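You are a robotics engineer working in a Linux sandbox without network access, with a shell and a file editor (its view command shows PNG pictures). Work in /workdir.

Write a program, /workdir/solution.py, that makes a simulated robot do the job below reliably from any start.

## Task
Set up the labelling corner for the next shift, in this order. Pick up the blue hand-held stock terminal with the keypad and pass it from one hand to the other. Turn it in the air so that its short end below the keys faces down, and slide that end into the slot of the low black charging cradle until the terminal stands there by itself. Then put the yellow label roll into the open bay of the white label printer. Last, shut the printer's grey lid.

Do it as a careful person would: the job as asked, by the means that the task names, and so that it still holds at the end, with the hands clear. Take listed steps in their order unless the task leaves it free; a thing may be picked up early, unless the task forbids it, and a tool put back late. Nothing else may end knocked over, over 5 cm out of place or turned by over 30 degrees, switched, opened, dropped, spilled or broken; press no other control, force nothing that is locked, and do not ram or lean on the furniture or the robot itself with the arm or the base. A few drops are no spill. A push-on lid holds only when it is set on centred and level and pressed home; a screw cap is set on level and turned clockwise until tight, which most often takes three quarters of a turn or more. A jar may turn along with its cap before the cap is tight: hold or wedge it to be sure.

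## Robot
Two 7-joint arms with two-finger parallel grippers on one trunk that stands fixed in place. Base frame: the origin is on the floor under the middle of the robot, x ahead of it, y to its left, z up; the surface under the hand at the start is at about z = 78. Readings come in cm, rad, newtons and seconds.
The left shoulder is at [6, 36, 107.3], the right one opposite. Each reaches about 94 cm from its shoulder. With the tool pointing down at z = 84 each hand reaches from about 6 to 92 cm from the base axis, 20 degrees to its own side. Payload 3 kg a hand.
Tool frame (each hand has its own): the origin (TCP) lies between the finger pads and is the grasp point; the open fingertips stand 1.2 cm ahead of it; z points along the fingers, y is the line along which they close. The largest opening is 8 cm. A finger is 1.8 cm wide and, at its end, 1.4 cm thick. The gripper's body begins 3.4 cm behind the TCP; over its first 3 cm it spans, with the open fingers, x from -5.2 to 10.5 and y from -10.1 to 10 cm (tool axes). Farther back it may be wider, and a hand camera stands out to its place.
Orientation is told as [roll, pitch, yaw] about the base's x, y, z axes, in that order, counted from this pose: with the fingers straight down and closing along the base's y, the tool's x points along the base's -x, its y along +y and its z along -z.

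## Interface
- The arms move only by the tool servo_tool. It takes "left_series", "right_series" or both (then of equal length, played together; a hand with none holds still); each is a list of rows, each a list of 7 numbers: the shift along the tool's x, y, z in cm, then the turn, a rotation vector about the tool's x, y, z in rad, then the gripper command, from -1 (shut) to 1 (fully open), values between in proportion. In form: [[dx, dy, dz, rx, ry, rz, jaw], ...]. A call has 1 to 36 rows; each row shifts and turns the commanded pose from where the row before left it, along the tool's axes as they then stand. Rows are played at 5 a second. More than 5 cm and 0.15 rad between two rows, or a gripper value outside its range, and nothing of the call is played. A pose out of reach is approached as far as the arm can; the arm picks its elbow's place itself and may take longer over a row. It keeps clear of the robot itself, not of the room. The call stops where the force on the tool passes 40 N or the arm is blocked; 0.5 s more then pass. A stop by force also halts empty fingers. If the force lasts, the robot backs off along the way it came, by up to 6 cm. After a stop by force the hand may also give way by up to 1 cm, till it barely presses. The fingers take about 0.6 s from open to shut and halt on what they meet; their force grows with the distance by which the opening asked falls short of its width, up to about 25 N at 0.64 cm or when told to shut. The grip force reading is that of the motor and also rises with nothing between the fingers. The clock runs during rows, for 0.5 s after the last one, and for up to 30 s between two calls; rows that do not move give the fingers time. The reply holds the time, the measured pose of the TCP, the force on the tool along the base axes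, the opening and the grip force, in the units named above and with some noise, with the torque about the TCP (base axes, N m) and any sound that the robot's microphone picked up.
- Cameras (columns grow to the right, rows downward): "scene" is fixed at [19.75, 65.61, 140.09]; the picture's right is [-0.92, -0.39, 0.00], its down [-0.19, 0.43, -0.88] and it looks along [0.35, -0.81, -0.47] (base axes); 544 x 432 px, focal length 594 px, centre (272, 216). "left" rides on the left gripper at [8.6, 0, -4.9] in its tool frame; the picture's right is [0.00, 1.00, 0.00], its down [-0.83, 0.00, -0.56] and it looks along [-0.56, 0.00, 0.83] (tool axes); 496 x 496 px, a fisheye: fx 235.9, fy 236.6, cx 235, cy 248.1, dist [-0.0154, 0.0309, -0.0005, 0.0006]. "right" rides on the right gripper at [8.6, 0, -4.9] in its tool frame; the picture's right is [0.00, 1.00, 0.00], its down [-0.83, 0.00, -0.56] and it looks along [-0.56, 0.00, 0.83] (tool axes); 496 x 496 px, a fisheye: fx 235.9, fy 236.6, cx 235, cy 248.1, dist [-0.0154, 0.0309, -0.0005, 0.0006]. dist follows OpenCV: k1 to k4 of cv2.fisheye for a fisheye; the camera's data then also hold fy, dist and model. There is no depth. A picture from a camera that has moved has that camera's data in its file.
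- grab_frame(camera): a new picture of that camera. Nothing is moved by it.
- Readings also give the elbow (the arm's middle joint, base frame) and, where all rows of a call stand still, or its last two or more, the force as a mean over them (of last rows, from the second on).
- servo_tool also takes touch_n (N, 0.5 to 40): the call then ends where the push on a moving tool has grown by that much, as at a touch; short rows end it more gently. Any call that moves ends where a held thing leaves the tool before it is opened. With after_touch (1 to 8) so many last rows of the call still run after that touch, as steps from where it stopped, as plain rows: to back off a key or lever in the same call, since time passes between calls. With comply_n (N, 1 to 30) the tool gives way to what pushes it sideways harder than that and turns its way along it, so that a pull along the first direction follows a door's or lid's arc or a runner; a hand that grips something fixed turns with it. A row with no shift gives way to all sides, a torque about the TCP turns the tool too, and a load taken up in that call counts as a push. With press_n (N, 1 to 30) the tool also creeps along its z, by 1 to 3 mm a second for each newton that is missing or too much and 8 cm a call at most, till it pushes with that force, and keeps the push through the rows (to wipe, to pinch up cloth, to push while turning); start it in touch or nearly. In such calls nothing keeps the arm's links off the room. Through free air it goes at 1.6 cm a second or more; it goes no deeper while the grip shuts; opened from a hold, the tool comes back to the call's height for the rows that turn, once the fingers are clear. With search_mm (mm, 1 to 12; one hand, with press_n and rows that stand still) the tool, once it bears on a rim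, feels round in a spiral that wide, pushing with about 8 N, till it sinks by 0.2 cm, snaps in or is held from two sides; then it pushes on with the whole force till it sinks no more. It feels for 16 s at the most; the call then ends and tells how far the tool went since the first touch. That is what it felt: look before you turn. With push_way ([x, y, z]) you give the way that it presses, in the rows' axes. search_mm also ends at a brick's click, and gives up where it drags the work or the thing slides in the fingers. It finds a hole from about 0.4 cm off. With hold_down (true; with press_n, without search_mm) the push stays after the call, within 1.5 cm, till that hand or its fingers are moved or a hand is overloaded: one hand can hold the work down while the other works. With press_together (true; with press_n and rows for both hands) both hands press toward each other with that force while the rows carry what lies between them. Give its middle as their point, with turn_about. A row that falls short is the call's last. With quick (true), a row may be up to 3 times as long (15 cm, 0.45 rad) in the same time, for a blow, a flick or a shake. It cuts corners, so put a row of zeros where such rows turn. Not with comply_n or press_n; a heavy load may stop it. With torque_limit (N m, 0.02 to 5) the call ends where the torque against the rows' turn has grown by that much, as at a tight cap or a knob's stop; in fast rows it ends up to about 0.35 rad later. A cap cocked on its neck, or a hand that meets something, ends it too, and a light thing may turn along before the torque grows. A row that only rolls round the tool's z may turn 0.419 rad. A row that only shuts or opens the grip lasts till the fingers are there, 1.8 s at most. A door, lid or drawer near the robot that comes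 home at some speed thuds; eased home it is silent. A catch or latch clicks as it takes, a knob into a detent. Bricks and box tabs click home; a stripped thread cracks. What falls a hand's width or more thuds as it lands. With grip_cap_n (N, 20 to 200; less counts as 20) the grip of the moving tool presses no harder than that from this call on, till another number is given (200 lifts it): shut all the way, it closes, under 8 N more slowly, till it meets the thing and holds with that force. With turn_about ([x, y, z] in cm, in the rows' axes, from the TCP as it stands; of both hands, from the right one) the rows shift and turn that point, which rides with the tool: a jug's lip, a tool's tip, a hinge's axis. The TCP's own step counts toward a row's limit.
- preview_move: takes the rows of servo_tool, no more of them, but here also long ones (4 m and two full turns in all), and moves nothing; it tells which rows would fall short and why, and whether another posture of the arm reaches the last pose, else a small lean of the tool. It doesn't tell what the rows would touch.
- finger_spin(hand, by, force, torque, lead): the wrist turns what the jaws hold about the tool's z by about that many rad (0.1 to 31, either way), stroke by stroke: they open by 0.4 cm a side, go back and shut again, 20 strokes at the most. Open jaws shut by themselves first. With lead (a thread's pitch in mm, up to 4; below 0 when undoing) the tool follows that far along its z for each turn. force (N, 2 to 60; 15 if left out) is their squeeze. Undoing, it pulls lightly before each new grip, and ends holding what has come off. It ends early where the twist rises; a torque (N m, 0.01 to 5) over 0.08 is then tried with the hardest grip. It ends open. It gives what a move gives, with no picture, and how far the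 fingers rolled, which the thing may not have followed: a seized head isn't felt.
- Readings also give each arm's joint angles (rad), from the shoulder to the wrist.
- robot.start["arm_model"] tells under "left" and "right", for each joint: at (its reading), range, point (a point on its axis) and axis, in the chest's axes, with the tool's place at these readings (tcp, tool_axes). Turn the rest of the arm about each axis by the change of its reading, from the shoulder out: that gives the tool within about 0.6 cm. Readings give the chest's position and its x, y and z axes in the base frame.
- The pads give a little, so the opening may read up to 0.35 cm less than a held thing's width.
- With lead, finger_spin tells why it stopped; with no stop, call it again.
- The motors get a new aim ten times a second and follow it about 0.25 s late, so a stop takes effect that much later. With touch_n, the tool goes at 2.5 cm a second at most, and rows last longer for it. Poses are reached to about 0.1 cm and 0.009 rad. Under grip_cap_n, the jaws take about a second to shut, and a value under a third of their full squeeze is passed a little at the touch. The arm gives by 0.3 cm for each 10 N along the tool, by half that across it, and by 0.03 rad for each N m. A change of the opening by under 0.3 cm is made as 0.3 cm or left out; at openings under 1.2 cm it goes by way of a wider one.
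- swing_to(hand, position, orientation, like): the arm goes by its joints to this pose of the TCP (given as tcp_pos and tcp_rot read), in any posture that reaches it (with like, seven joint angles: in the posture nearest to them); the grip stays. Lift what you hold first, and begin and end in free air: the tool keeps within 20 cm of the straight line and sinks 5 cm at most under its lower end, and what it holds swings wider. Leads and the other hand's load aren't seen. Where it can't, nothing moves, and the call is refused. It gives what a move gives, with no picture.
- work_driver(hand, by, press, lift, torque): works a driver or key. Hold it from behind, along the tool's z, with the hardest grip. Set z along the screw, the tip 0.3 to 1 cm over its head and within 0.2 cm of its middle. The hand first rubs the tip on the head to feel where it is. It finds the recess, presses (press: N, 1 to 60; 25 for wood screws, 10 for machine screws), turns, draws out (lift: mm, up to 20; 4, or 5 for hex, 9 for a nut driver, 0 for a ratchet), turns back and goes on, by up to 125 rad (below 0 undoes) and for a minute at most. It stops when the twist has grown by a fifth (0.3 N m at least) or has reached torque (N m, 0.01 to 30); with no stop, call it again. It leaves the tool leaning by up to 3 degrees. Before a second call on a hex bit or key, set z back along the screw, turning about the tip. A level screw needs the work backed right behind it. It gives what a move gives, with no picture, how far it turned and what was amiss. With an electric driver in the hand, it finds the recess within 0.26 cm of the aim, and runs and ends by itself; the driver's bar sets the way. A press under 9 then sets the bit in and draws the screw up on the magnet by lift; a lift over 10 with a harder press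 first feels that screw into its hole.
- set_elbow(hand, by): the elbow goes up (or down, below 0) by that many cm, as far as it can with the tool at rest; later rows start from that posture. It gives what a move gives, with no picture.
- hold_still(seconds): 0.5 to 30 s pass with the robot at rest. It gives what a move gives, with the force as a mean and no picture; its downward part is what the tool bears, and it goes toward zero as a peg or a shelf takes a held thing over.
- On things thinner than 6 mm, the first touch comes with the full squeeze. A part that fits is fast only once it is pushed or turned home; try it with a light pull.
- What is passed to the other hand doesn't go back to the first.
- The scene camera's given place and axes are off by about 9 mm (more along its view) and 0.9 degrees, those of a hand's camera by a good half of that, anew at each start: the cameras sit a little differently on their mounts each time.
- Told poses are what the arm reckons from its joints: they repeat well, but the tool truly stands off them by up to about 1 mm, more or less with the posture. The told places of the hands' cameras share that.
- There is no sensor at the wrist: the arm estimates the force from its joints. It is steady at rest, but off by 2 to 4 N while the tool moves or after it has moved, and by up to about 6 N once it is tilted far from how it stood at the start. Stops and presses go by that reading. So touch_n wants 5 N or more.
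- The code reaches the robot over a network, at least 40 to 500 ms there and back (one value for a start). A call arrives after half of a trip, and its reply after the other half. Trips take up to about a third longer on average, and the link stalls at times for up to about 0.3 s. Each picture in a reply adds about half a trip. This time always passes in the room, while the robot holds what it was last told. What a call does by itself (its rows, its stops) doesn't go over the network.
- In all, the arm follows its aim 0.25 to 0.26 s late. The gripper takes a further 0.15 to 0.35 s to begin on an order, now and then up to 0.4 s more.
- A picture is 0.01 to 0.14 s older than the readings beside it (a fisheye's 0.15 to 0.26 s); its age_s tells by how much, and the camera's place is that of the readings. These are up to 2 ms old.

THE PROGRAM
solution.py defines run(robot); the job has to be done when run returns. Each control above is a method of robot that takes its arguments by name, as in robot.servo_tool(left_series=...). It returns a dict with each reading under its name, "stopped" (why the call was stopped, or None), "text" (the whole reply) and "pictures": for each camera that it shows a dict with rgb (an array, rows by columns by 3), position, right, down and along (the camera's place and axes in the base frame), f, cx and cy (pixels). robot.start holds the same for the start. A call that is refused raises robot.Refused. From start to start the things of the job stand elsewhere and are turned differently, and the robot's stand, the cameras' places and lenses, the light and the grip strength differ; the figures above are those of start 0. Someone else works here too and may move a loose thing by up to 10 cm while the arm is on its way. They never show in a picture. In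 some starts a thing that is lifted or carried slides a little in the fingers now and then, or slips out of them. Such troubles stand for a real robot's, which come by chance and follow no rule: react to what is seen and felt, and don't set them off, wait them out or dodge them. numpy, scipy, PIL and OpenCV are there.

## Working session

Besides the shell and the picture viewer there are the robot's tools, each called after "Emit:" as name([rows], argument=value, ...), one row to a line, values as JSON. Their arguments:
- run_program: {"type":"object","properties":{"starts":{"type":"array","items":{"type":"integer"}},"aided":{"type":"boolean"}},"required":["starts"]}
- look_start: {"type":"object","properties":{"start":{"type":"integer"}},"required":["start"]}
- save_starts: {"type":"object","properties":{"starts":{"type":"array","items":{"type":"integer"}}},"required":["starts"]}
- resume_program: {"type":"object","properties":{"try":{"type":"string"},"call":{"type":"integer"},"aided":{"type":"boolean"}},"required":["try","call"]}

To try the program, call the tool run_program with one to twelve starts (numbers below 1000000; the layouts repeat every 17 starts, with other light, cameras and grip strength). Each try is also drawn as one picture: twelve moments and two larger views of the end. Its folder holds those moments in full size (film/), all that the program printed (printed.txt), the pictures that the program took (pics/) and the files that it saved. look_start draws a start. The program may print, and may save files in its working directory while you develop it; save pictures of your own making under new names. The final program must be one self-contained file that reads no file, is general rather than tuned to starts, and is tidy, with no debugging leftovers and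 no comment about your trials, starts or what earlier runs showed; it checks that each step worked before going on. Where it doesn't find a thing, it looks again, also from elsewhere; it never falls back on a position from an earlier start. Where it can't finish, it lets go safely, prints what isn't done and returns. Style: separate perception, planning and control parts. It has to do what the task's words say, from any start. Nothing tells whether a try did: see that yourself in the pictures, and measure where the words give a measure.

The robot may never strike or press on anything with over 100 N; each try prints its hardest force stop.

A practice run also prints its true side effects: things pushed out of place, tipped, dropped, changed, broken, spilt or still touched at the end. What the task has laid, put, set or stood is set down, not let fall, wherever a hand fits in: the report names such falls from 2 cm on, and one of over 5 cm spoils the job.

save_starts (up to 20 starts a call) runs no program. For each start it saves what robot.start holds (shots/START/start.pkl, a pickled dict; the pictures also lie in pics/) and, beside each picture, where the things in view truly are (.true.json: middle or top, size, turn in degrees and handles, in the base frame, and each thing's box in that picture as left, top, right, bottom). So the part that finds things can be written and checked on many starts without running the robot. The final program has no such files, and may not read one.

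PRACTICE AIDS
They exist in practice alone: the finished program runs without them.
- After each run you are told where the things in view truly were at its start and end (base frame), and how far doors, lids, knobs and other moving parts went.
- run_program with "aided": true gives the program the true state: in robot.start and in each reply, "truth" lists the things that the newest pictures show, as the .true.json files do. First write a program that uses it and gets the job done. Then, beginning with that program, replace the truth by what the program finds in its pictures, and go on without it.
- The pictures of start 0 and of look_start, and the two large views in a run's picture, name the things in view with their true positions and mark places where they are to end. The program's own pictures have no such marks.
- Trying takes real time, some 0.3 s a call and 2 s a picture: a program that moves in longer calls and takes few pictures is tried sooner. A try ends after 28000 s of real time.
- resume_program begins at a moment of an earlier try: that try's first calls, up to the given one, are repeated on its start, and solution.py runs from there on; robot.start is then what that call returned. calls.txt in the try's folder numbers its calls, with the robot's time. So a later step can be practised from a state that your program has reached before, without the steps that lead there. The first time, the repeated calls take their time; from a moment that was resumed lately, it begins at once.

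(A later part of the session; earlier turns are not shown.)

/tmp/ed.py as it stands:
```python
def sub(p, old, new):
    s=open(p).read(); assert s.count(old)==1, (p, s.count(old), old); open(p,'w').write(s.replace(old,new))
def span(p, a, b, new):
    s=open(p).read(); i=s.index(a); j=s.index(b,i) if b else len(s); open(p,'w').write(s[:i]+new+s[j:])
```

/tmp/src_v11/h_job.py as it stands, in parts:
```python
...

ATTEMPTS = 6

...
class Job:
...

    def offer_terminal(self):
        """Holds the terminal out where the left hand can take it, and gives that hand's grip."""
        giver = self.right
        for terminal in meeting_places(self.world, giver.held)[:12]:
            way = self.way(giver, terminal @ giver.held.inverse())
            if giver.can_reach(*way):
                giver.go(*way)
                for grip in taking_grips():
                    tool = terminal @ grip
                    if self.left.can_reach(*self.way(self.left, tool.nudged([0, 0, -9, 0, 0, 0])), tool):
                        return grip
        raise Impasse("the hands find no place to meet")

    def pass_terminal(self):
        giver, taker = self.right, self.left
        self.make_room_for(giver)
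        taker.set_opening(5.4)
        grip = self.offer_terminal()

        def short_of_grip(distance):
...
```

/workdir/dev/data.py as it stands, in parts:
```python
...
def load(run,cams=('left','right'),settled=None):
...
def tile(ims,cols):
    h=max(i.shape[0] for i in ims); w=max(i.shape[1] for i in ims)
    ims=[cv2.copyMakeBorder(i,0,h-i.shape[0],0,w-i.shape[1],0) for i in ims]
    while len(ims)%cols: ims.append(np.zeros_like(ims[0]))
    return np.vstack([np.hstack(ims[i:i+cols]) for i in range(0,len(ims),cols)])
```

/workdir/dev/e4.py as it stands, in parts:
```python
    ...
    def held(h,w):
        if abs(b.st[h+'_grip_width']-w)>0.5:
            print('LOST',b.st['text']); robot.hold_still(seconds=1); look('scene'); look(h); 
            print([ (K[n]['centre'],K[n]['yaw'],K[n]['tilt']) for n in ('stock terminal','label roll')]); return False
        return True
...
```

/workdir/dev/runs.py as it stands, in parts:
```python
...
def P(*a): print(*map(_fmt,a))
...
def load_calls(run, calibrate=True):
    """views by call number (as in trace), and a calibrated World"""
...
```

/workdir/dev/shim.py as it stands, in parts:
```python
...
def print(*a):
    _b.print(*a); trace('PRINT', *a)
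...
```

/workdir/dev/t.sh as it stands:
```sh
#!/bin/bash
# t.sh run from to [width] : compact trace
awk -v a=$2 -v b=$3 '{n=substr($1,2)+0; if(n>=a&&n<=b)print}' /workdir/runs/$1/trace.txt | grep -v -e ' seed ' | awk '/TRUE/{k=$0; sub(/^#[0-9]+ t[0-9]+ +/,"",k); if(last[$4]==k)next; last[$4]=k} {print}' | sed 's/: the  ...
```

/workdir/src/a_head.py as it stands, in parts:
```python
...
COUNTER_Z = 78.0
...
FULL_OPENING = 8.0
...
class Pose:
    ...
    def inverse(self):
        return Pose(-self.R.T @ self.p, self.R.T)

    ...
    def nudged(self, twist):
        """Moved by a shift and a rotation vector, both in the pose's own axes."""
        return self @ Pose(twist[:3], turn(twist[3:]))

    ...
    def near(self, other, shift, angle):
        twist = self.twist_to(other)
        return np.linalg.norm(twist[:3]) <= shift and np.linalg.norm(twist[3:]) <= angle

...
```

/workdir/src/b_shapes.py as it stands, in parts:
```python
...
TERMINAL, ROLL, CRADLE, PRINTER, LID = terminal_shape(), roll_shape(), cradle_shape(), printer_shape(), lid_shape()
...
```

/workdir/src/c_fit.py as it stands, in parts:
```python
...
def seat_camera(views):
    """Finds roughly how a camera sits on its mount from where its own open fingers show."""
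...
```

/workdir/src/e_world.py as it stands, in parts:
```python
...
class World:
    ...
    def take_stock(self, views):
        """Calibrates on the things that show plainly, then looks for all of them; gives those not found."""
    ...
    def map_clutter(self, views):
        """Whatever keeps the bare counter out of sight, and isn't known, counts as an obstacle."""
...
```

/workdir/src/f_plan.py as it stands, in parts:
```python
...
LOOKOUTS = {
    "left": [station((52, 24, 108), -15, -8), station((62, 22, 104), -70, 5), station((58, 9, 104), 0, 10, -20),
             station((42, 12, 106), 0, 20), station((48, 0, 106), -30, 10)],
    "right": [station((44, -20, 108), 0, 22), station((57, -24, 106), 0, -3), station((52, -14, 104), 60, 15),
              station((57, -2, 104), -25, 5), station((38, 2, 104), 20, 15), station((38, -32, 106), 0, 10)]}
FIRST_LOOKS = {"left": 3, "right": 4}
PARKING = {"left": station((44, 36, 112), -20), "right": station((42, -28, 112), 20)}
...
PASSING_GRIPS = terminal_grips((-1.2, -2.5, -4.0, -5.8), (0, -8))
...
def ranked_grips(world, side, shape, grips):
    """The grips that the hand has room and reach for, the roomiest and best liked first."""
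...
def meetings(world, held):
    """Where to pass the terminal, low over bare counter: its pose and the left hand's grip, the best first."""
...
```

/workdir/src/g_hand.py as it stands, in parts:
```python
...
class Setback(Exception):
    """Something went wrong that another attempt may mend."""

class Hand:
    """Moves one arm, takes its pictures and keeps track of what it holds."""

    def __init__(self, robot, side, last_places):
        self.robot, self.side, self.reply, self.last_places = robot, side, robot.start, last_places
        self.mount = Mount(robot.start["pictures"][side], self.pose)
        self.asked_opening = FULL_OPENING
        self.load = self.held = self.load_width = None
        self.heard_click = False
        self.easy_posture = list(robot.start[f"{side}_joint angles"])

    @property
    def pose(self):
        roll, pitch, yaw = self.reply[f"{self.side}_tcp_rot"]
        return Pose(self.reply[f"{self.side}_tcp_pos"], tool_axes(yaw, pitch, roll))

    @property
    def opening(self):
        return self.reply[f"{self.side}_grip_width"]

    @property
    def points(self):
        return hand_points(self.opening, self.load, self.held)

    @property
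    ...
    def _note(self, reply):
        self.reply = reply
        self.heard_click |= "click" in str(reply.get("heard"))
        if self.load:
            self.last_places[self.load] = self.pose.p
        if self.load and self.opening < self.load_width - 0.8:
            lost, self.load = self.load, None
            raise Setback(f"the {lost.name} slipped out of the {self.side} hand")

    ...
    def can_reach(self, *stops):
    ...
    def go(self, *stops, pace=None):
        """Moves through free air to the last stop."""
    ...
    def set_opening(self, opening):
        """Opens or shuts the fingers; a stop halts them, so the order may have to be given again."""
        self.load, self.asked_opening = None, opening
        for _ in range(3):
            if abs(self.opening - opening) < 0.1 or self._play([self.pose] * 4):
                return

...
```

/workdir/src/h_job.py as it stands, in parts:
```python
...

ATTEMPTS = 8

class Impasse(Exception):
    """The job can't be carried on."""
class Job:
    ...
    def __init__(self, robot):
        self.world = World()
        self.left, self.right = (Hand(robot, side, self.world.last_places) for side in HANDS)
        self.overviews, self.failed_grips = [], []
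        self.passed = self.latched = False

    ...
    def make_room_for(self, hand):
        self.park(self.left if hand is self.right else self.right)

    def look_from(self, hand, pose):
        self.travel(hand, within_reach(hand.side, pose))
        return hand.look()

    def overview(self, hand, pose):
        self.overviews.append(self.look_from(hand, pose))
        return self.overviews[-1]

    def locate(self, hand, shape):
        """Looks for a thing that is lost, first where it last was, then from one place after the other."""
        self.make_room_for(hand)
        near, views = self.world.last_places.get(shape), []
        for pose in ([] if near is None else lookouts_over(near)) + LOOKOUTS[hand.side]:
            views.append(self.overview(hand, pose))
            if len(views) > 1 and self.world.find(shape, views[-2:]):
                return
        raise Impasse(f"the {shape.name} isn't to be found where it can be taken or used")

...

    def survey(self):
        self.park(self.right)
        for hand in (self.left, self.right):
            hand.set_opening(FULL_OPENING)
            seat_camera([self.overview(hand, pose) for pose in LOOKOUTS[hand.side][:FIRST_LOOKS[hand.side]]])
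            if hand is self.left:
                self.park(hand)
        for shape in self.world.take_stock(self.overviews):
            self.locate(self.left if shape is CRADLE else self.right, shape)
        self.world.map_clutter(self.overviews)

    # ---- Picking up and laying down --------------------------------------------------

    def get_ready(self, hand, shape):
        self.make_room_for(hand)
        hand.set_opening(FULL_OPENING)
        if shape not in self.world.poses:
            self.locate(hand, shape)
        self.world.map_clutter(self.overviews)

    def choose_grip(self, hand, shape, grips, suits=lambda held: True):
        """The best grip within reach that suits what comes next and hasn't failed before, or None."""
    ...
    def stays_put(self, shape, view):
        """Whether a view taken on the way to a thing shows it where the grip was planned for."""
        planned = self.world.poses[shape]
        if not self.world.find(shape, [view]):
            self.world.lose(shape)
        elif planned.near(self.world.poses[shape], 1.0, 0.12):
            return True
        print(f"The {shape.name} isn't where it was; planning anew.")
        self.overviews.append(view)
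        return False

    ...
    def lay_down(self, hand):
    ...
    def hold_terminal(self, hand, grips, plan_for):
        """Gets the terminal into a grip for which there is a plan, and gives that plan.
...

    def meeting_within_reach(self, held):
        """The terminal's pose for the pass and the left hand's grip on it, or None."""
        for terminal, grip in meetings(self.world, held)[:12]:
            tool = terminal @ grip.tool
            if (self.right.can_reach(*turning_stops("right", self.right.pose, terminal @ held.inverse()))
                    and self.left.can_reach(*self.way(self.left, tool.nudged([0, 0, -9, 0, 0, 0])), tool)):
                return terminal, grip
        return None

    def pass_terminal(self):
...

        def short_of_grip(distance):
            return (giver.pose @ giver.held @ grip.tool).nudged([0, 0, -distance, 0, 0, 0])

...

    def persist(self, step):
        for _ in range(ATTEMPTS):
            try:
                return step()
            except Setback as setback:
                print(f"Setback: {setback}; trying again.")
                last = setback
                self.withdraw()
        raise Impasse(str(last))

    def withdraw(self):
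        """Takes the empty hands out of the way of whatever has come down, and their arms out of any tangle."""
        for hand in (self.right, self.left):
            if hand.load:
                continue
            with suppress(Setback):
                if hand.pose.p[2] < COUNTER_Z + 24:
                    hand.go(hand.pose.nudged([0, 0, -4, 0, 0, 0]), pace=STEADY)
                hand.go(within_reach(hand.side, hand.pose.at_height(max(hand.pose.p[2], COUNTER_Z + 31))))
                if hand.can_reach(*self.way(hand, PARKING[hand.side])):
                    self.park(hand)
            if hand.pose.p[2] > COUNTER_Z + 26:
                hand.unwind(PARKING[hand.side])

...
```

```bash
cd /workdir; python - <<'EOF'
import pickle
L=[e for e in pickle.load(open('/workdir/runs/012_start16/calls.pkl','rb')) if not isinstance(e[2],str)]
for i in (137,138,139,141,171,172,173,175,177,207,208,209,211,240,241,242,244,298,300):
    n,k,r=L[i]; print(i,n,r['t'],r['left_grip_width'],r['left_grasp_force'],r['left_force'],r['left_ft_torque'],r.get('heard'),[ (t['centre'],t['tilt']) for t in r.get('truth') or [] if t['name']=='stock terminal'])
print(L[141][2]['text'][:600]); print(L[141][1]); print(L[177][2]['stopped'])
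EOF
dev/t.sh 012_start13 55 190 170 | grep -v -e 'flip?' -e preview -e 'docked?' -e propped -e follow -e clutter -e 'label roll' | grep -B4 "slipped out" | cut -c1-160;  dev/t.sh 012_start7 0 99999 170 | grep -v -e 'flip?' -e preview -e 'docked?' -e propped -e follow -e clutter -e 'label roll' | grep -B1 "slipped out" | grep play | cut -c1-140; grep -c "w 7.39" runs/012_start7/trace.txt
```

```text
137 servo_tool 192.4 7.39 0.2 [0.2, 1.0, -1.0] [-0.21, -0.1, 0.07] None [([47.5, 0.4, 79.2], 90)]
138 servo_tool 194.5 6.98 43.9 [0.9, 1.2, -1.0] [0.04, 0.03, 0.04] None [([47.5, 0.4, 79.2], 90)]
139 hold_still 195.9 6.98 43.5 [-0.1, 1.4, -0.5] [-0.58, 0.15, -0.09] None [([47.5, 0.4, 79.2], 90)]
141 servo_tool 198.0 5.98 0.1 [0.1, 0.7, -1.5] [0.04, -0.1, -0.04] None [([47.6, 0.1, 79.2], 90)]
171 servo_tool 247.2 7.39 0.0 [0.8, -1.1, -0.6] [0.11, 0.08, 0.11] None [([47.6, 0.1, 79.2], 90)]
172 servo_tool 249.3 7.01 44.3 [1.0, 0.3, -1.0] [-0.15, 0.13, 0.13] None [([47.6, 0.1, 79.2], 90)]
173 hold_still 250.7 7.01 44.0 [-0.2, -0.4, -0.7] [0.23, 0.01, 0.03] None [([47.6, 0.1, 79.2], 90)]
175 servo_tool 252.7 7.01 43.7 [0.6, 0.0, -3.5] [0.13, 0.06, 0.01] None [([47.6, 0.1, 83.7], 90)]
177 servo_tool 256.4 0.0 31.1 [1.7, 0.5, -0.2] [-0.06, 0.01, 0.04] thud [([44.2, -0.8, 79.2], 90)]
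207 servo_tool 304.5 7.39 0.1 [0.0, -0.4, -2.3] [0.11, -0.09, 0.07] None [([44.2, -0.8, 79.2], 90)]
208 servo_tool 306.5 7.01 44.0 [0.5, 0.3, -0.3] [-0.21, -0.09, -0.01] None [([44.2, -0.7, 79.2], 90)]
209 hold_still 307.9 7.01 43.8 [1.7, 0.2, -1.4] [-0.18, 0.01, 0.04] None [([44.2, -0.8, 79.2], 90)]
211 servo_tool 310.0 6.0 0.0 [1.2, 0.7, -1.9] [-0.09, 0.06, 0.11] None [([44.2, -0.8, 79.2], 90)]
240 servo_tool 362.1 7.39 0.0 [0.3, -0.4, -0.6] [0.07, -0.07, 0.15] None [([44.2, -0.8, 79.2], 90)]
241 servo_tool 364.2 7.01 43.8 [1.6, 0.1, -1.4] [-0.09, -0.01, 0.09] None [([44.3, -0.8, 79.2], 90)]
242 hold_still 365.6 7.01 43.8 [0.6, 0.6, -2.4] [-0.02, 0.05, 0.07] None [([44.3, -0.8, 79.2], 90)]
244 servo_tool 367.9 6.0 0.1 [2.1, 0.0, -1.0] [-0.05, 0.08, 0.06] None [([44.3, -0.4, 79.2], 90)]
298 servo_tool 460.4 7.01 43.9 [0.0, -0.3, -3.3] [-0.05, -0.05, -0.05] None [([36.8, -0.1, 83.7], 90)]
300 servo_tool 464.2 4.99 0.0 [0.8, -0.8, -1.2] [0.1, -0.04, 0.12] None [([40.3, 2.4, 79.2], 90)]
t: 198.0
left_tcp_pos: [46.56, 6.17, 84.43]
left_tcp_rot: [0.002, 0.0, -1.416]
left_force: [0.1, 0.7, -1.5]
left_ft_torque: [0.04, -0.1, -0.04]
left_grip_width: 5.98
left_grasp_force: 0.1
left_joint angles: [0.574, 0.278, 0.056, 2.388, -0.035, 0.476, -0.756]
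left_elbow: [19.69, 26.6, 135.4]
right_tcp_pos: [41.98, -28.0, 112.01]
right_tcp_rot: [0.003, 0.002, 0.347]
right_force: [-2.2, 0.7, 2.6]
right_ft_torque: [-0.15, -0.21, 0.01]
right_grip_width: 7.99
right_grasp_force: 0.0
right_joint angles: [-0.466, -0.714, 0.565, 2.496, 0.377, 1.299, -0.471]
right_elbow: [-5.8, -25.11, 135.71]
left joint
{'left_series': [[0.0, 0.0, -1.5, 0.0, 0.0, 0.0, -1.0], [0.0, 0.0, -1.5, 0.0, 0.0, 0.0, -1.0], [0.0, 0.0, -1.5, 0.0, 0.0, 0.0, -1.0]]}
stopped in row 11 (left hand): the held thing left the tool; the commanded pose is now the measured one
#55 t62 TRUE stock terminal [50.0, 8.0, 79.2] -89.00 90
#62 t62 PRINT This grip on the terminal won't do; laying it down to take it anew.
#64 t68 play right 6 <40.85 0.00 82.61|0 -0.3 0.0> err [7.48 7.67 1.57] w 0.00 F [-0.7 0.9 -0.2] stopped in row 1 (right hand): the held thing left the tool; th
#64 t68 PRINT Setback: the terminal slipped out of the right hand; trying again.
--
#181 t173 play right 4 <40.88 -7.85 79.72|0.0 0.2 -0.2> err [-0.01 -0.01 0.04] w 7.01 F [-1.3 -0.3 0.1] 
#183 t174 in hand terminal 1 0.91 [-0.08 0. 0.06 0. 0. 0. ]
#184 t176 TRUE stock terminal [42.1, -7.4, 79.2] -85.00 90
#184 t176 play right 3 <40.87 -7.87 84.25|0.0 0.2 -0.1> err [ 0.02 -0.04 -0.03] w 6.00 F [-1. 0.5 -1.1] stopped in row 3 (right hand): the held thing left the t
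#184 t176 PRINT Setback: the terminal slipped out of the right hand; trying again.
#580 t255 play right 3 <37.43 7.95 84.22|-0.2 -0.1 0.0> err [-0.02 0.02 -0.07] w 2.64 F [-0.6 -1.6 -1.6] stopped in row 3 (right hand): the 
#3275 t1214 play right 3 <42.07 7.98 84.25|0.1 -0.1 -0.3> err [-0.07 -0.08 -0.01] w 0.00 F [-2.1 -1.2 -0.4] stopped in row 3 (right hand): t
#5478 t2012 play right 3 <41.99 8.06 84.22|0.1 -0.2 -0.1> err [-0.06 -0.01 0. ] w 4.58 F [-2. -1.7 -0.9] stopped in row 3 (right hand): the 
#5539 t2065 play right 1 <40.86 8.00 82.63|0 0.3 0.0> err [-0.18 -0.74 1.1 ] w 0.00 F [-1.4 -1.8 -1.9] stopped in row 1 (right hand): the he
#5574 t2111 play right 3 <40.76 6.94 84.21|0 -0.2 -3.2> err [0.03 0. 0. ] w 6.00 F [-2.4 -1.9 -1.1] stopped in row 3 (right hand): the held 
#8317 t3093 play right 3 <41.92 8.11 84.21|0.0 0.0 -0.1> err [ 0.01 -0.03 -0.03] w 5.45 F [-2.2 -2. -0.3] stopped in row 3 (right hand): the
#12142 t4463 play right 3 <41.94 8.01 84.17|0.0 0.0 0.1> err [-0.02 -0.02 -0.02] w 2.21 F [-3.3 -2.2 -1.5] stopped in row 3 (right hand): th
36
```

```bash
cd /workdir; cat > /tmp/e7.py <<'EOF'
exec(open('/tmp/ed.py').read())
p='src/h_job.py'
span(p,'    def meeting_within_reach(self, held):','        def short_of_grip','''    def offer_terminal(self):
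        """Holds the terminal out where the left hand can take it, and gives that hand's grip."""
        giver = self.right
        for terminal, grip in self.hold_terminal(giver, PASSING_GRIPS, lambda held: meetings(self.world, held))[:20]:
            way, tool = self.way(giver, terminal @ giver.held.inverse()), terminal @ grip.tool
            if giver.can_reach(*way):
                giver.go(*way)
                if self.left.can_reach(*self.way(self.left, tool.nudged([0, 0, -9, 0, 0, 0])), tool):
                    return grip
        self.lay_down(giver)
        raise Setback("the hands found no place to meet")

    def pass_terminal(self):
        giver, taker = self.right, self.left
        self.make_room_for(giver)
        taker.set_opening(5.4)
        grip = self.offer_terminal()

''')
sub(p,'''            self.locate(hand, shape)
        self.world.map_clutter(self.overviews)

    def choose_grip''','''            self.locate(hand, shape)

    def choose_grip''')
sub(p,'''        self.overviews.append(view)
        return False''','''        return False''')
sub(p,'''        self.overviews, self.failed_grips = [], []
''','''        self.failed_grips = []
''')
span(p,'    def overview(self','    def locate(','')
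sub(p,'views.append(self.overview(hand, pose))','views.append(self.look_from(hand, pose))')
span(p,'    def survey(self):','    # ---- Picking up','''    def survey(self):
        views = []
        for hand in (self.left, self.right):
            self.make_room_for(hand)
            hand.set_opening(FULL_OPENING)
            own = [self.look_from(hand, pose) for pose in LOOKOUTS[hand.side][:FIRST_LOOKS[hand.side]]]
            seat_camera(own)
            views += own
        for shape in self.world.take_stock(views):
            self.locate(self.left if shape is CRADLE else self.right, shape)
        self.world.map_clutter(views)

''')
span(p,'    def persist(self, step):','    def withdraw','''    def persist(self, step):
        """Repeats a step after setbacks; a slip is no sign of a bad plan, so it counts for less."""
        patience = ATTEMPTS
        while True:
            try:
                return step()
            except Setback as setback:
                patience -= 0.25 if isinstance(setback, Slip) else 1.0
                if patience <= 0:
                    raise Impasse(str(setback)) from None
                print(f"Setback: {setback}; trying again.")
                self.withdraw()

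''')
sub(p,'ATTEMPTS = 8','ATTEMPTS = 6')
sub(p,'''            if hand.pose.p[2] > COUNTER_Z + 26:
''','''            if hand.pose.p[2] > COUNTER_Z + 26 and (hand.tangled or not hand.pose.near(PARKING[hand.side], 2.0, 0.2)):
''')
p='src/g_hand.py'
sub(p,'''class Hand:''','''class Slip(Setback):
    """A thing has left the fingers."""


class Hand:''')
sub(p,'raise Setback(f"the {lost.name} slipped','raise Slip(f"the {lost.name} slipped')
sub(p,'''    @property
    def sees_load_edge_on''','''    @property
    def tangled(self):
        return np.abs(np.subtract(self.reply[f"{self.side}_joint angles"], self.easy_posture)).max() > 1.2

    @property
    def sees_load_edge_on''')
EOF
python /tmp/e7.py; ./build.sh dev; cat > /tmp/t4.py <<'EOF'
exec(open('/workdir/dev/runs.py').read())
import time
for run in ('012_start7','012_start16','012_start13'):
    V,w=load_calls(run); ov=list(V.values())[:7]; w.map_clutter(ov)
    g=ranked_grips(w,'right',TERMINAL,PASSING_GRIPS); P(run,len(g),w.poses[TERMINAL]@g[0].tool)
    for k in (0,1):
        t=time.process_time(); m=meetings(w,g[0].tool.inverse()); P(time.process_time()-t,*[a for a,b in m[:4]])
        w.poses.pop(TERMINAL,None)
EOF
python /tmp/t4.py
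```

```text
1809 solution.py
012_start7 24 <48.48 2.99 79.69|-0.0 -0.0 -0.1>
0.38 <34.00 -8.00 94.00|0.0 -25.0 90.0> <34.00 -4.00 94.00|0.0 -25.0 90.0> <34.00 -8.00 94.00|0.0 -25.0 90.0> <38.00 -8.00 94.00|0.0 -25.0 90.0>
0.33 <34.00 -8.00 94.00|0.0 -25.0 90.0> <34.00 -4.00 94.00|0.0 -25.0 90.0> <38.00 -8.00 94.00|0.0 -25.0 90.0> <34.00 -8.00 94.00|0.0 -25.0 90.0>
012_start16 24 <43.49 3.01 79.71|-0.0 -0.0 0.1>
0.39 <42.00 -8.00 89.00|0.0 -25.0 90.0> <46.00 -8.00 89.00|0.0 -25.0 90.0> <38.00 -8.00 89.00|0.0 -25.0 90.0> <34.00 -8.00 89.00|0.0 -25.0 90.0>
0.36 <42.00 -4.00 89.00|0.0 -25.0 90.0> <38.00 -4.00 89.00|0.0 -25.0 90.0> <42.00 -8.00 89.00|0.0 -25.0 90.0> <34.00 0.00 89.00|0.0 -25.0 90.0>
012_start13 24 <48.53 8.02 79.70|0.0 -0.0 -0.1>
0.41 <42.00 -8.00 89.00|0.0 -25.0 90.0> <38.00 -8.00 89.00|0.0 -25.0 90.0> <34.00 -4.00 89.00|0.0 -25.0 90.0> <46.00 -8.00 89.00|0.0 -25.0 90.0>
0.38 <42.00 0.00 89.00|0.0 -25.0 90.0> <42.00 -4.00 89.00|0.0 -25.0 90.0> <38.00 0.00 89.00|0.0 -25.0 90.0> <38.00 -4.00 89.00|0.0 -25.0 90.0>
```

```bash
cd /workdir; cat > /tmp/t4.py <<'EOF'
exec(open('/workdir/dev/runs.py').read())
ims=[]
for run in ('012_start7','012_start16'):
    V,w=load_calls(run); ov=list(V.values())[:7]; w.map_clutter(ov)
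    h=(w.room<0).sum(2); im=cv2.applyColorMap((h*11).clip(0,255).astype(np.uint8),cv2.COLORMAP_JET); im[h==0]=255
    ims.append(cv2.resize(im[::-1,::-1],None,fx=4,fy=4,interpolation=0))
    if run.endswith('7'): ims+= [cv2.resize(np.hstack([v.rgb[...,::-1],cv2.cvtColor((v.bare*255).astype(np.uint8),cv2.COLOR_GRAY2BGR)]),None,fx=.6,fy=.6) for v in (ov[0],ov[3],ov[5])]
cv2.imwrite('/tmp/a.png',np.vstack([tile([ims[0],ims[4]],2)[:, :760], cv2.resize(tile(ims[1:4],1),(760,1140))[:760]]))
EOF
python /tmp/t4.py
```

```text
(no output)
```

View /tmp/a.png

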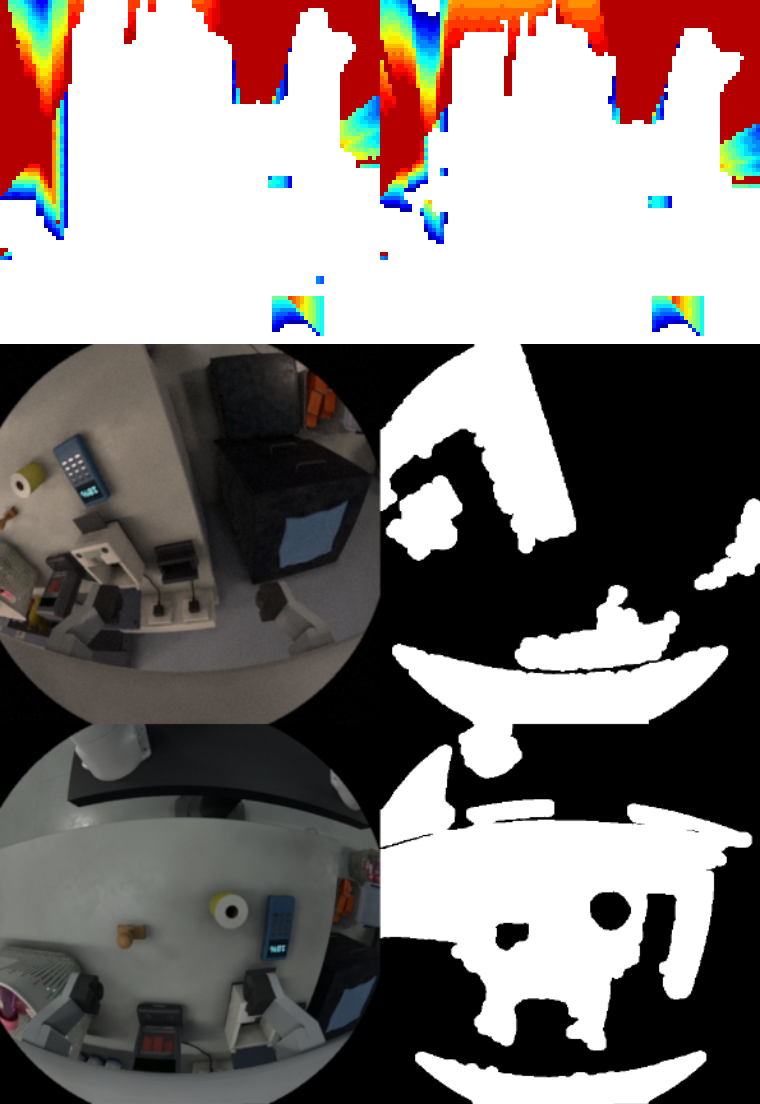

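Emit:
run_program(starts=[7,12,14,10], aided=true)

```text
start 7: the program ran to its end; ended at 220 s after 126 calls; force stops 0; side effects: none; picture: runs/013_start7/film.png
truly, at the start (base frame, cm): stock terminal middle [49.8, 3.0, 79.2], turned -90.0 degrees; charging cradle well top [80.0, 15.0, 79.8], turned -90.0 degrees; label roll middle [44.6, -10.3, 81.1], turned -57.0 degrees; printer roll bay top [74.7, -1.0, 79.4], turned -90.0 degrees; printer lid middle [81.3, -1.0, 92.9], turned to 100.0 degrees (shut 0.0, open 100.0); price checker middle [76.0, -25.0, 88.0], turned -90.0 degrees; print key middle [65.2, -5.0, 87.0], slid to -0.0 (shut 0.0, open 0.2); price checker clear key middle [72.2, -27.8, 81.2], slid to -0.0 (shut 0.0, open 0.2); printer power key middle [65.2, 3.0, 87.0], slid to -0.0 (shut 0.0, open 0.2); price checker power key middle [72.2, -22.2, 81.2], slid to -0.0 (shut 0.0, open 0.2); rubber stamp middle [50.0, -30.0, 81.9], turned -90.0 degrees; kids wash bottle middle [65.2, -53.9, 90.8], turned -87.0 degrees; dome cap middle [62.0, -49.3, 86.1], turned 88.0 degrees; dome cap middle [72.7, -53.5, 91.1], turned -87.0 degrees; kids wash bottle middle [69.5, -49.5, 86.1], turned 88.0 degrees; charging cradle middle [80.0, 15.0, 81.8], turned -90.0 degrees
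truly, at the end (base frame, cm): stock terminal middle [80.1, 14.9, 87.6], turned -91.0 degrees; label roll middle [74.1, -1.2, 82.5], turned -57.0 degrees; printer lid middle [74.7, -1.0, 87.4], turned to -0.0 degrees (shut 0.0, open 100.0); rubber stamp middle [50.0, -30.0, 81.9], turned -90.0 degrees; dome cap middle [62.0, -49.3, 86.1], turned 88.0 degrees; kids wash bottle middle [65.2, -53.9, 90.8], turned -87.0 degrees; print key middle [65.2, -5.0, 87.0], slid to -0.0 (shut 0.0, open 0.2); price checker middle [76.0, -25.0, 88.0], turned -90.0 degrees; kids wash bottle middle [66.7, -51.1, 81.2], turned -100.0 degrees
truly, parts that move: printer lid turns from 0 (shut) to 100 (open) degrees: 100 at the start, -0 to 100 on the way, -0 at the end; print key slides from 0 (shut) to 2 (open) mm: -0 at the start, -0 to -0 on the way, -0 at the end; price checker clear key slides from 0 (shut) to 2 (open) mm: -0 at the start, -0 to -0 on the way, -0 at the end; printer power key slides from 0 (shut) to 2 (open) mm: -0 at the start, -0 to -0 on the way, -0 at the end; price checker power key slides from 0 (shut) to 2 (open) mm: -0 at the start, -0 to -0 on the way, -0 at the end; terminal one key slides from 0 (shut) to 2 (open) mm: -0 at the start, -0 to -0 on the way, -0 at the end; terminal four key slides from 0 (shut) to 2 (open) mm: -0 at the start, -0 to -0 on the way, -0 at the end; terminal seven key slides from 0 (shut) to 2 (open) mm: -0 at the start, -0 to -0 on the way, -0 at the end
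Done: the terminal stands in its cradle, the roll is in the printer and the lid is shut.

start 12: the program ran to its end; ended at 218 s after 129 calls; force stops 0; side effects: none; picture: runs/013_start12/film.png
truly, at the start (base frame, cm): stock terminal middle [44.8, 3.0, 79.2], turned -90.0 degrees; charging cradle well top [75.0, 15.0, 79.8], turned -90.0 degrees; label roll middle [23.9, -22.0, 81.1], turned -98.0 degrees; printer roll bay top [69.7, -1.0, 79.4], turned -90.0 degrees; printer lid middle [76.3, -1.0, 92.9], turned to 100.0 degrees (shut 0.0, open 100.0); printer power key middle [60.2, 3.0, 87.0], slid to -0.0 (shut 0.0, open 0.2); price checker middle [71.0, -25.0, 88.0], turned -90.0 degrees; rubber stamp middle [45.0, -30.0, 81.9], turned -90.0 degrees; print key middle [60.2, -5.0, 87.0], slid to -0.0 (shut 0.0, open 0.2); terminal one key middle [45.6, 4.8, 80.4], slid to -0.0 (shut 0.0, open 0.2); kids wash bottle middle [60.2, -53.9, 90.8], turned -87.0 degrees; terminal four key middle [44.1, 4.8, 80.4], slid to -0.0 (shut 0.0, open 0.2); charging cradle middle [75.0, 15.0, 81.8], turned -90.0 degrees; dome cap middle [57.0, -49.3, 86.1], turned 88.0 degrees; terminal seven key middle [42.6, 4.8, 80.4], slid to -0.0 (shut 0.0, open 0.2); terminal two key middle [45.6, 3.0, 80.4], slid to -0.0 (shut 0.0, open 0.2)
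truly, at the end (base frame, cm): stock terminal middle [75.1, 15.1, 87.6], turned -90.0 degrees; charging cradle well top [75.0, 15.0, 79.8], turned -90.0 degrees; label roll middle [70.5, -1.0, 82.5], turned -117.0 degrees; printer lid middle [69.7, -1.0, 87.4], turned to -0.0 degrees (shut 0.0, open 100.0); rubber stamp middle [45.0, -30.0, 81.9], turned -90.0 degrees; dome cap middle [57.0, -49.3, 86.1], turned 88.0 degrees; kids wash bottle middle [60.2, -53.9, 90.8], turned -87.0 degrees; print key middle [60.2, -5.0, 87.0], slid to -0.0 (shut 0.0, open 0.2); price checker middle [71.0, -25.0, 88.0], turned -90.0 degrees; price checker clear key middle [67.2, -27.8, 81.2], slid to -0.0 (shut 0.0, open 0.2); price checker power key middle [67.2, -22.2, 81.2], slid to -0.0 (shut 0.0, open 0.2); kids wash bottle middle [64.5, -49.5, 86.1], turned 88.0 degrees; dome cap middle [67.7, -53.5, 91.1], turned -87.0 degrees; kids wash bottle middle [61.7, -51.1, 81.2], turned -100.0 degrees; printer power key middle [60.2, 3.0, 87.0], slid to -0.0 (shut 0.0, open 0.2); kids wash bottle middle [59.9, -64.7, 91.4], turned -100.0 degrees
truly, parts that move: printer lid turns from 0 (shut) to 100 (open) degrees: 100 at the start, -0 to 100 on the way, -0 at the end; printer power key slides from 0 (shut) to 2 (open) mm: -0 at the start, -0 to -0 on the way, -0 at the end; print key slides from 0 (shut) to 2 (open) mm: -0 at the start, -0 to -0 on the way, -0 at the end; terminal one key slides from 0 (shut) to 2 (open) mm: -0 at the start, -0 to -0 on the way, -0 at the end; terminal four key slides from 0 (shut) to 2 (open) mm: -0 at the start, -0 to -0 on the way, -0 at the end; terminal seven key slides from 0 (shut) to 2 (open) mm: -0 at the start, -0 to -0 on the way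, -0 at the end; terminal two key slides from 0 (shut) to 2 (open) mm: -0 at the start, -0 to -0 on the way, -0 at the end; price checker clear key slides from 0 (shut) to 2 (open) mm: -0 at the start, -0 to -0 on the way, -0 at the end
Done: the terminal stands in its cradle, the roll is in the printer and the lid is shut.

start 14: the program ran to its end; ended at 283 s after 154 calls; force stops 1, the hardest at 40 N; side effects: none; picture: runs/013_start14/film.png
truly, at the start (base frame, cm): stock terminal middle [44.7, 3.0, 79.2], turned -90.0 degrees; charging cradle well top [75.0, 15.0, 79.8], turned -90.0 degrees; label roll middle [59.0, -29.0, 81.1], turned -48.0 degrees; printer roll bay top [69.8, -1.0, 79.4], turned -90.0 degrees; printer lid middle [76.3, -1.0, 92.9], turned to 100.0 degrees (shut 0.0, open 100.0); printer power key middle [60.2, 3.0, 87.0], slid to -0.0 (shut 0.0, open 0.2); price checker middle [71.0, -25.0, 88.0], turned -90.0 degrees; print key middle [60.2, -5.0, 87.0], slid to -0.0 (shut 0.0, open 0.2); terminal one key middle [45.6, 4.8, 80.4], slid to -0.0 (shut 0.0, open 0.2); terminal four key middle [44.1, 4.8, 80.4], slid to -0.0 (shut 0.0, open 0.2); price checker power key middle [67.2, -22.2, 81.2], slid to -0.0 (shut 0.0, open 0.2); price checker clear key middle [67.2, -27.8, 81.2], slid to -0.0 (shut 0.0, open 0.2); terminal seven key middle [42.6, 4.8, 80.4], slid to -0.0 (shut 0.0, open 0.2); terminal two key middle [45.6, 3.0, 80.4], slid to -0.0 (shut 0.0, open 0.2); terminal clear key middle [41.1, 4.8, 80.4], slid to -0.0 (shut 0.0, open 0.2); terminal five key middle [44.1, 3.0, 80.4], slid to -0.0 (shut 0.0, open 0.2)
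truly, at the end (base frame, cm): stock terminal middle [74.9, 14.8, 87.6], turned -90.0 degrees; label roll middle [71.0, -1.0, 82.5], turned 143.0 degrees; printer lid middle [69.7, -0.9, 87.4], turned to -0.0 degrees (shut 0.0, open 100.0); rubber stamp middle [45.0, -30.0, 81.9], turned -90.0 degrees; dome cap middle [57.0, -49.3, 86.1], turned 88.0 degrees; kids wash bottle middle [60.2, -53.9, 90.8], turned -87.0 degrees; print key middle [60.2, -5.0, 87.0], slid to -0.0 (shut 0.0, open 0.2); price checker middle [71.0, -25.0, 88.0], turned -90.0 degrees; price checker clear key middle [67.2, -27.8, 81.2], slid to -0.0 (shut 0.0, open 0.2); kids wash bottle middle [64.5, -49.5, 86.1], turned 88.0 degrees; dome cap middle [67.7, -53.5, 91.1], turned -87.0 degrees; kids wash bottle middle [61.7, -51.1, 81.2], turned -100.0 degrees; printer power key middle [60.2, 3.0, 87.0], slid to -0.0 (shut 0.0, open 0.2); kids wash bottle middle [60.0, -64.7, 91.4], turned -100.0 degrees
truly, parts that move: printer lid turns from 0 (shut) to 100 (open) degrees: 100 at the start, -0 to 100 on the way, -0 at the end; printer power key slides from 0 (shut) to 2 (open) mm: -0 at the start, -0 to -0 on the way, -0 at the end; print key slides from 0 (shut) to 2 (open) mm: -0 at the start, -0 to -0 on the way, -0 at the end; terminal one key slides from 0 (shut) to 2 (open) mm: -0 at the start, -0 to -0 on the way, -0 at the end; terminal four key slides from 0 (shut) to 2 (open) mm: -0 at the start, -0 to -0 on the way, -0 at the end; price checker power key slides from 0 (shut) to 2 (open) mm: -0 at the start, -0 to -0 on the way, -0 at the end; price checker clear key slides from 0 (shut) to 2 (open) mm: -0 at the start, -0 to -0 on the way, -0 at the end; terminal seven key slides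 from 0 (shut) to 2 (open) mm: -0 at the start, -0 to -0 on the way, -0 at the end
Setback: the terminal slipped out of the right hand; trying again.
Done: the terminal stands in its cradle, the roll is in the printer and the lid is shut.

start 10: the program ran to its end; ended at 208 s after 126 calls; force stops 0; side effects: none; picture: runs/013_start10/film.png
truly, at the start (base frame, cm): stock terminal middle [44.7, 3.0, 79.2], turned -90.0 degrees; charging cradle well top [75.0, 15.0, 79.8], turned -90.0 degrees; label roll middle [38.5, -25.2, 81.1], turned 170.0 degrees; printer roll bay top [69.8, -1.0, 79.4], turned -90.0 degrees; printer lid middle [76.3, -1.0, 92.9], turned to 100.0 degrees (shut 0.0, open 100.0); price checker middle [71.0, -25.0, 88.0], turned -90.0 degrees; price checker clear key middle [67.2, -27.8, 81.2], slid to -0.0 (shut 0.0, open 0.2); price checker power key middle [67.2, -22.2, 81.2], slid to -0.0 (shut 0.0, open 0.2); print key middle [60.2, -5.0, 87.0], slid to -0.0 (shut 0.0, open 0.2); printer power key middle [60.2, 3.0, 87.0], slid to -0.0 (shut 0.0, open 0.2); dome cap middle [67.7, -53.5, 91.1], turned -87.0 degrees; kids wash bottle middle [64.5, -49.5, 86.1], turned 88.0 degrees; kids wash bottle middle [60.2, -53.9, 90.8], turned -87.0 degrees; dome cap middle [57.0, -49.3, 86.1], turned 88.0 degrees; rubber stamp middle [45.0, -30.0, 81.9], turned -90.0 degrees; terminal one key middle [45.6, 4.8, 80.4], slid to -0.0 (shut 0.0, open 0.2)
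truly, at the end (base frame, cm): stock terminal middle [75.0, 15.0, 87.5], turned -90.0 degrees; charging cradle well top [75.0, 15.0, 79.8], turned -90.0 degrees; label roll middle [69.3, -1.0, 82.5], turned -160.0 degrees; printer lid middle [69.7, -1.0, 87.4], turned to -0.0 degrees (shut 0.0, open 100.0); rubber stamp middle [45.0, -30.0, 81.9], turned -90.0 degrees; dome cap middle [57.0, -49.3, 86.1], turned 88.0 degrees; kids wash bottle middle [60.2, -53.9, 90.8], turned -87.0 degrees; print key middle [60.2, -5.0, 87.0], slid to -0.0 (shut 0.0, open 0.2); price checker middle [71.0, -25.0, 88.0], turned -90.0 degrees; price checker clear key middle [67.2, -27.8, 81.2], slid to -0.0 (shut 0.0, open 0.2); price checker power key middle [67.2, -22.2, 81.2], slid to -0.0 (shut 0.0, open 0.2); kids wash bottle middle [64.5, -49.5, 86.1], turned 88.0 degrees; dome cap middle [67.7, -53.5, 91.1], turned -87.0 degrees; kids wash bottle middle [61.7, -51.1, 81.2], turned -100.0 degrees; printer power key middle [60.2, 3.0, 87.0], slid to -0.0 (shut 0.0, open 0.2); kids wash bottle middle [62.6, -58.5, 86.3], turned -84.0 degrees
truly, parts that move: printer lid turns from 0 (shut) to 100 (open) degrees: 100 at the start, -0 to 100 on the way, -0 at the end; price checker clear key slides from 0 (shut) to 2 (open) mm: -0 at the start, -0 to -0 on the way, -0 at the end; price checker power key slides from 0 (shut) to 2 (open) mm: -0 at the start, -0 to -0 on the way, -0 at the end; print key slides from 0 (shut) to 2 (open) mm: -0 at the start, -0 to -0 on the way, -0 at the end; printer power key slides from 0 (shut) to 2 (open) mm: -0 at the start, -0 to -0 on the way, -0 at the end; terminal one key slides from 0 (shut) to 2 (open) mm: -0 at the start, -0 to -0 on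 the way, -0 at the end; terminal four key slides from 0 (shut) to 2 (open) mm: -0 at the start, -0 to -0 on the way, -0 at the end; terminal seven key slides from 0 (shut) to 2 (open) mm: -0 at the start, -0 to -0 on the way, -0 at the end
Done: the terminal stands in its cradle, the roll is in the printer and the lid is shut.
```

```bash
cd /workdir; grep -h "limit at" runs/013_start14/trace.txt | cut -c1-200; for r in 013_start14 013_start12; do n=$(grep -n "in hand label roll" runs/$r/trace.txt | tail -1 | sed 's/.*#\([0-9]*\) .*/\1/'); dev/t.sh $r $((n-1)) $((n+10)) 150 | grep -v -e 'stock term' -e 'propped'; done
```

```text
#132 t238 play right 4 <68.45 -0.91 86.47|0.1 -0.3 -0.2>  err [0.02 0.   0.01] w 6.66 F [-0.7  0.8 -0.5] stopped in row 1 (right hand): the force on the tool passed its limit at 40 
#126 t227 TRUE label roll [69.2, -0.9, 92.7] 153.00 20
#127 t227 in hand label roll 1 0.89 [ 0.02 -0.01 0.03 -0. -0. -0. ]
#127 t227 follow printer 1 0.93 <69.79 -0.95 78.02|0.1 -0.1 -0.1>
#128 t229 TRUE label roll [69.3, -0.9, 92.8] 153.00 20
#128 t229 play right 1 <68.52 -0.96 95.09|0.1 -0.1 -0.1> err [ 0.09 -0.01 0.07] w 6.18 F [ 0. 1. -0.9] 
#129 t232 TRUE label roll [69.3, -0.9, 85.6] 153.00 20
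#129 t232 play right 9 <68.52 -0.96 88.02|0.1 -0.1 -0.1> {'touch_n': 8.0} err [-0.01 0.04 -0.01] w 6.18 F [ 0.5 0.1 -1.1] 
#130 t235 TRUE label roll [69.3, -0.9, 83.7] 153.00 20
#130 t235 play right 11 <68.52 -0.96 85.39|0.1 -0.1 -0.1> {'touch_n': 6.0} err [-0.02 0. 0.68] w 6.18 F [-0.7 -1.6 -0.2] stopped in row 10 (right hand
#131 t237 TRUE label roll [69.2, -0.9, 84.1] 153.00 20
#131 t237 play right 2 <68.50 -0.96 86.47|0.2 -0.3 -0.2> err [-0.05 0.05 0. ] w 6.18 F [-0.3 0. -1. ] 
#132 t238 TRUE label roll [71.0, -1.0, 82.5] 143.00 0
#132 t238 play right 4 <68.45 -0.91 86.47|0.1 -0.3 -0.2> err [0.02 0. 0.01] w 6.66 F [-0.7 0.8 -0.5] stopped in row 1 (right hand): the force on the t
#133 t241 play right 11 <68.47 -0.91 95.09|0.2 -0.3 -0.2> err [-0.08 0. -0.04] w 6.66 F [1.1 0.7 0.2] 
#134 t242 play right 1 <69.76 -0.98 97.02|0.1 -0.1 -0.1> err [-0.04 0.02 0.03] w 6.66 F [-0.3 1.8 1.4] 
#136 t243 in bay? 0.94 <1.24 -0.04 4.50|0 0.0 0>
#137 t246 play right 4 <69.72 -1.03 97.05|0.1 -0.3 -0.2> err [0.05 0.04 0.02] w 0.00 F [-0.2 1.8 1.2] 
#99 t164 TRUE label roll [69.2, -1.1, 92.7] -119.00 20
#100 t164 in hand label roll 1 0.89 [-0.01 -0. 0.02 -0. 0. -0. ]
#100 t164 follow printer 1 0.89 <69.74 -0.97 77.97|0 -0.1 0.1>
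#101 t165 TRUE label roll [69.3, -1.0, 92.7] -119.00 20
#101 t165 play right 1 <68.43 -0.97 94.98|0 -0.1 0.1> err [0.05 0.02 0.08] w 6.20 F [ 0.8 -0.5 -0.1] 
#102 t168 TRUE label roll [69.2, -1.0, 85.6] -119.00 20
#102 t168 play right 9 <68.43 -0.97 87.97|0 -0.1 0.1> {'touch_n': 8.0} err [-0.09 -0. -0.09] w 6.20 F [-0.4 -0.4 -0.8] 
#103 t171 TRUE label roll [69.3, -1.0, 83.7] -119.00 20
#103 t171 play right 11 <68.43 -0.97 85.28|0 -0.1 0.1> {'touch_n': 6.0} err [ 0.03 -0.03 0.78] w 6.20 F [ 0.7 -1. 1. ] stopped in row 10 (right hand)
#104 t172 TRUE label roll [69.3, -1.0, 84.1] -119.00 20
#104 t172 play right 2 <68.46 -1.00 86.46|0.1 -0.2 0.0> err [-0.01 0.02 -0.09] w 6.20 F [-0.5 -0.8 -0.7] 
#105 t174 TRUE label roll [70.5, -1.0, 82.5] -117.00 0
#105 t174 play right 4 <68.45 -0.98 86.37|0 -0.3 0.1> err [0.02 0.01 0.1 ] w 6.75 F [-0.9 -1.1 -0.3] 
#106 t177 play right 11 <68.47 -0.97 94.98|0.0 0.0 0.0> err [-0.05 0. -0.11] w 6.75 F [-0.6 0.7 1.1] 
#107 t178 play right 1 <69.70 -0.96 96.97|0 -0.1 0.1> err [ 0.01 -0.01 -0.02] w 6.75 F [ 0. -0.7 0.3] 
#109 t179 in bay? 0.97 <0.81 -0.02 4.50|0 0.0 0>
#110 t182 play right 4 <69.75 -0.99 96.97|0.0 0.0 0.0> err [ 0. 0. -0.01] w 0.00 F [-0.1 -1.5 0.3] 
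```

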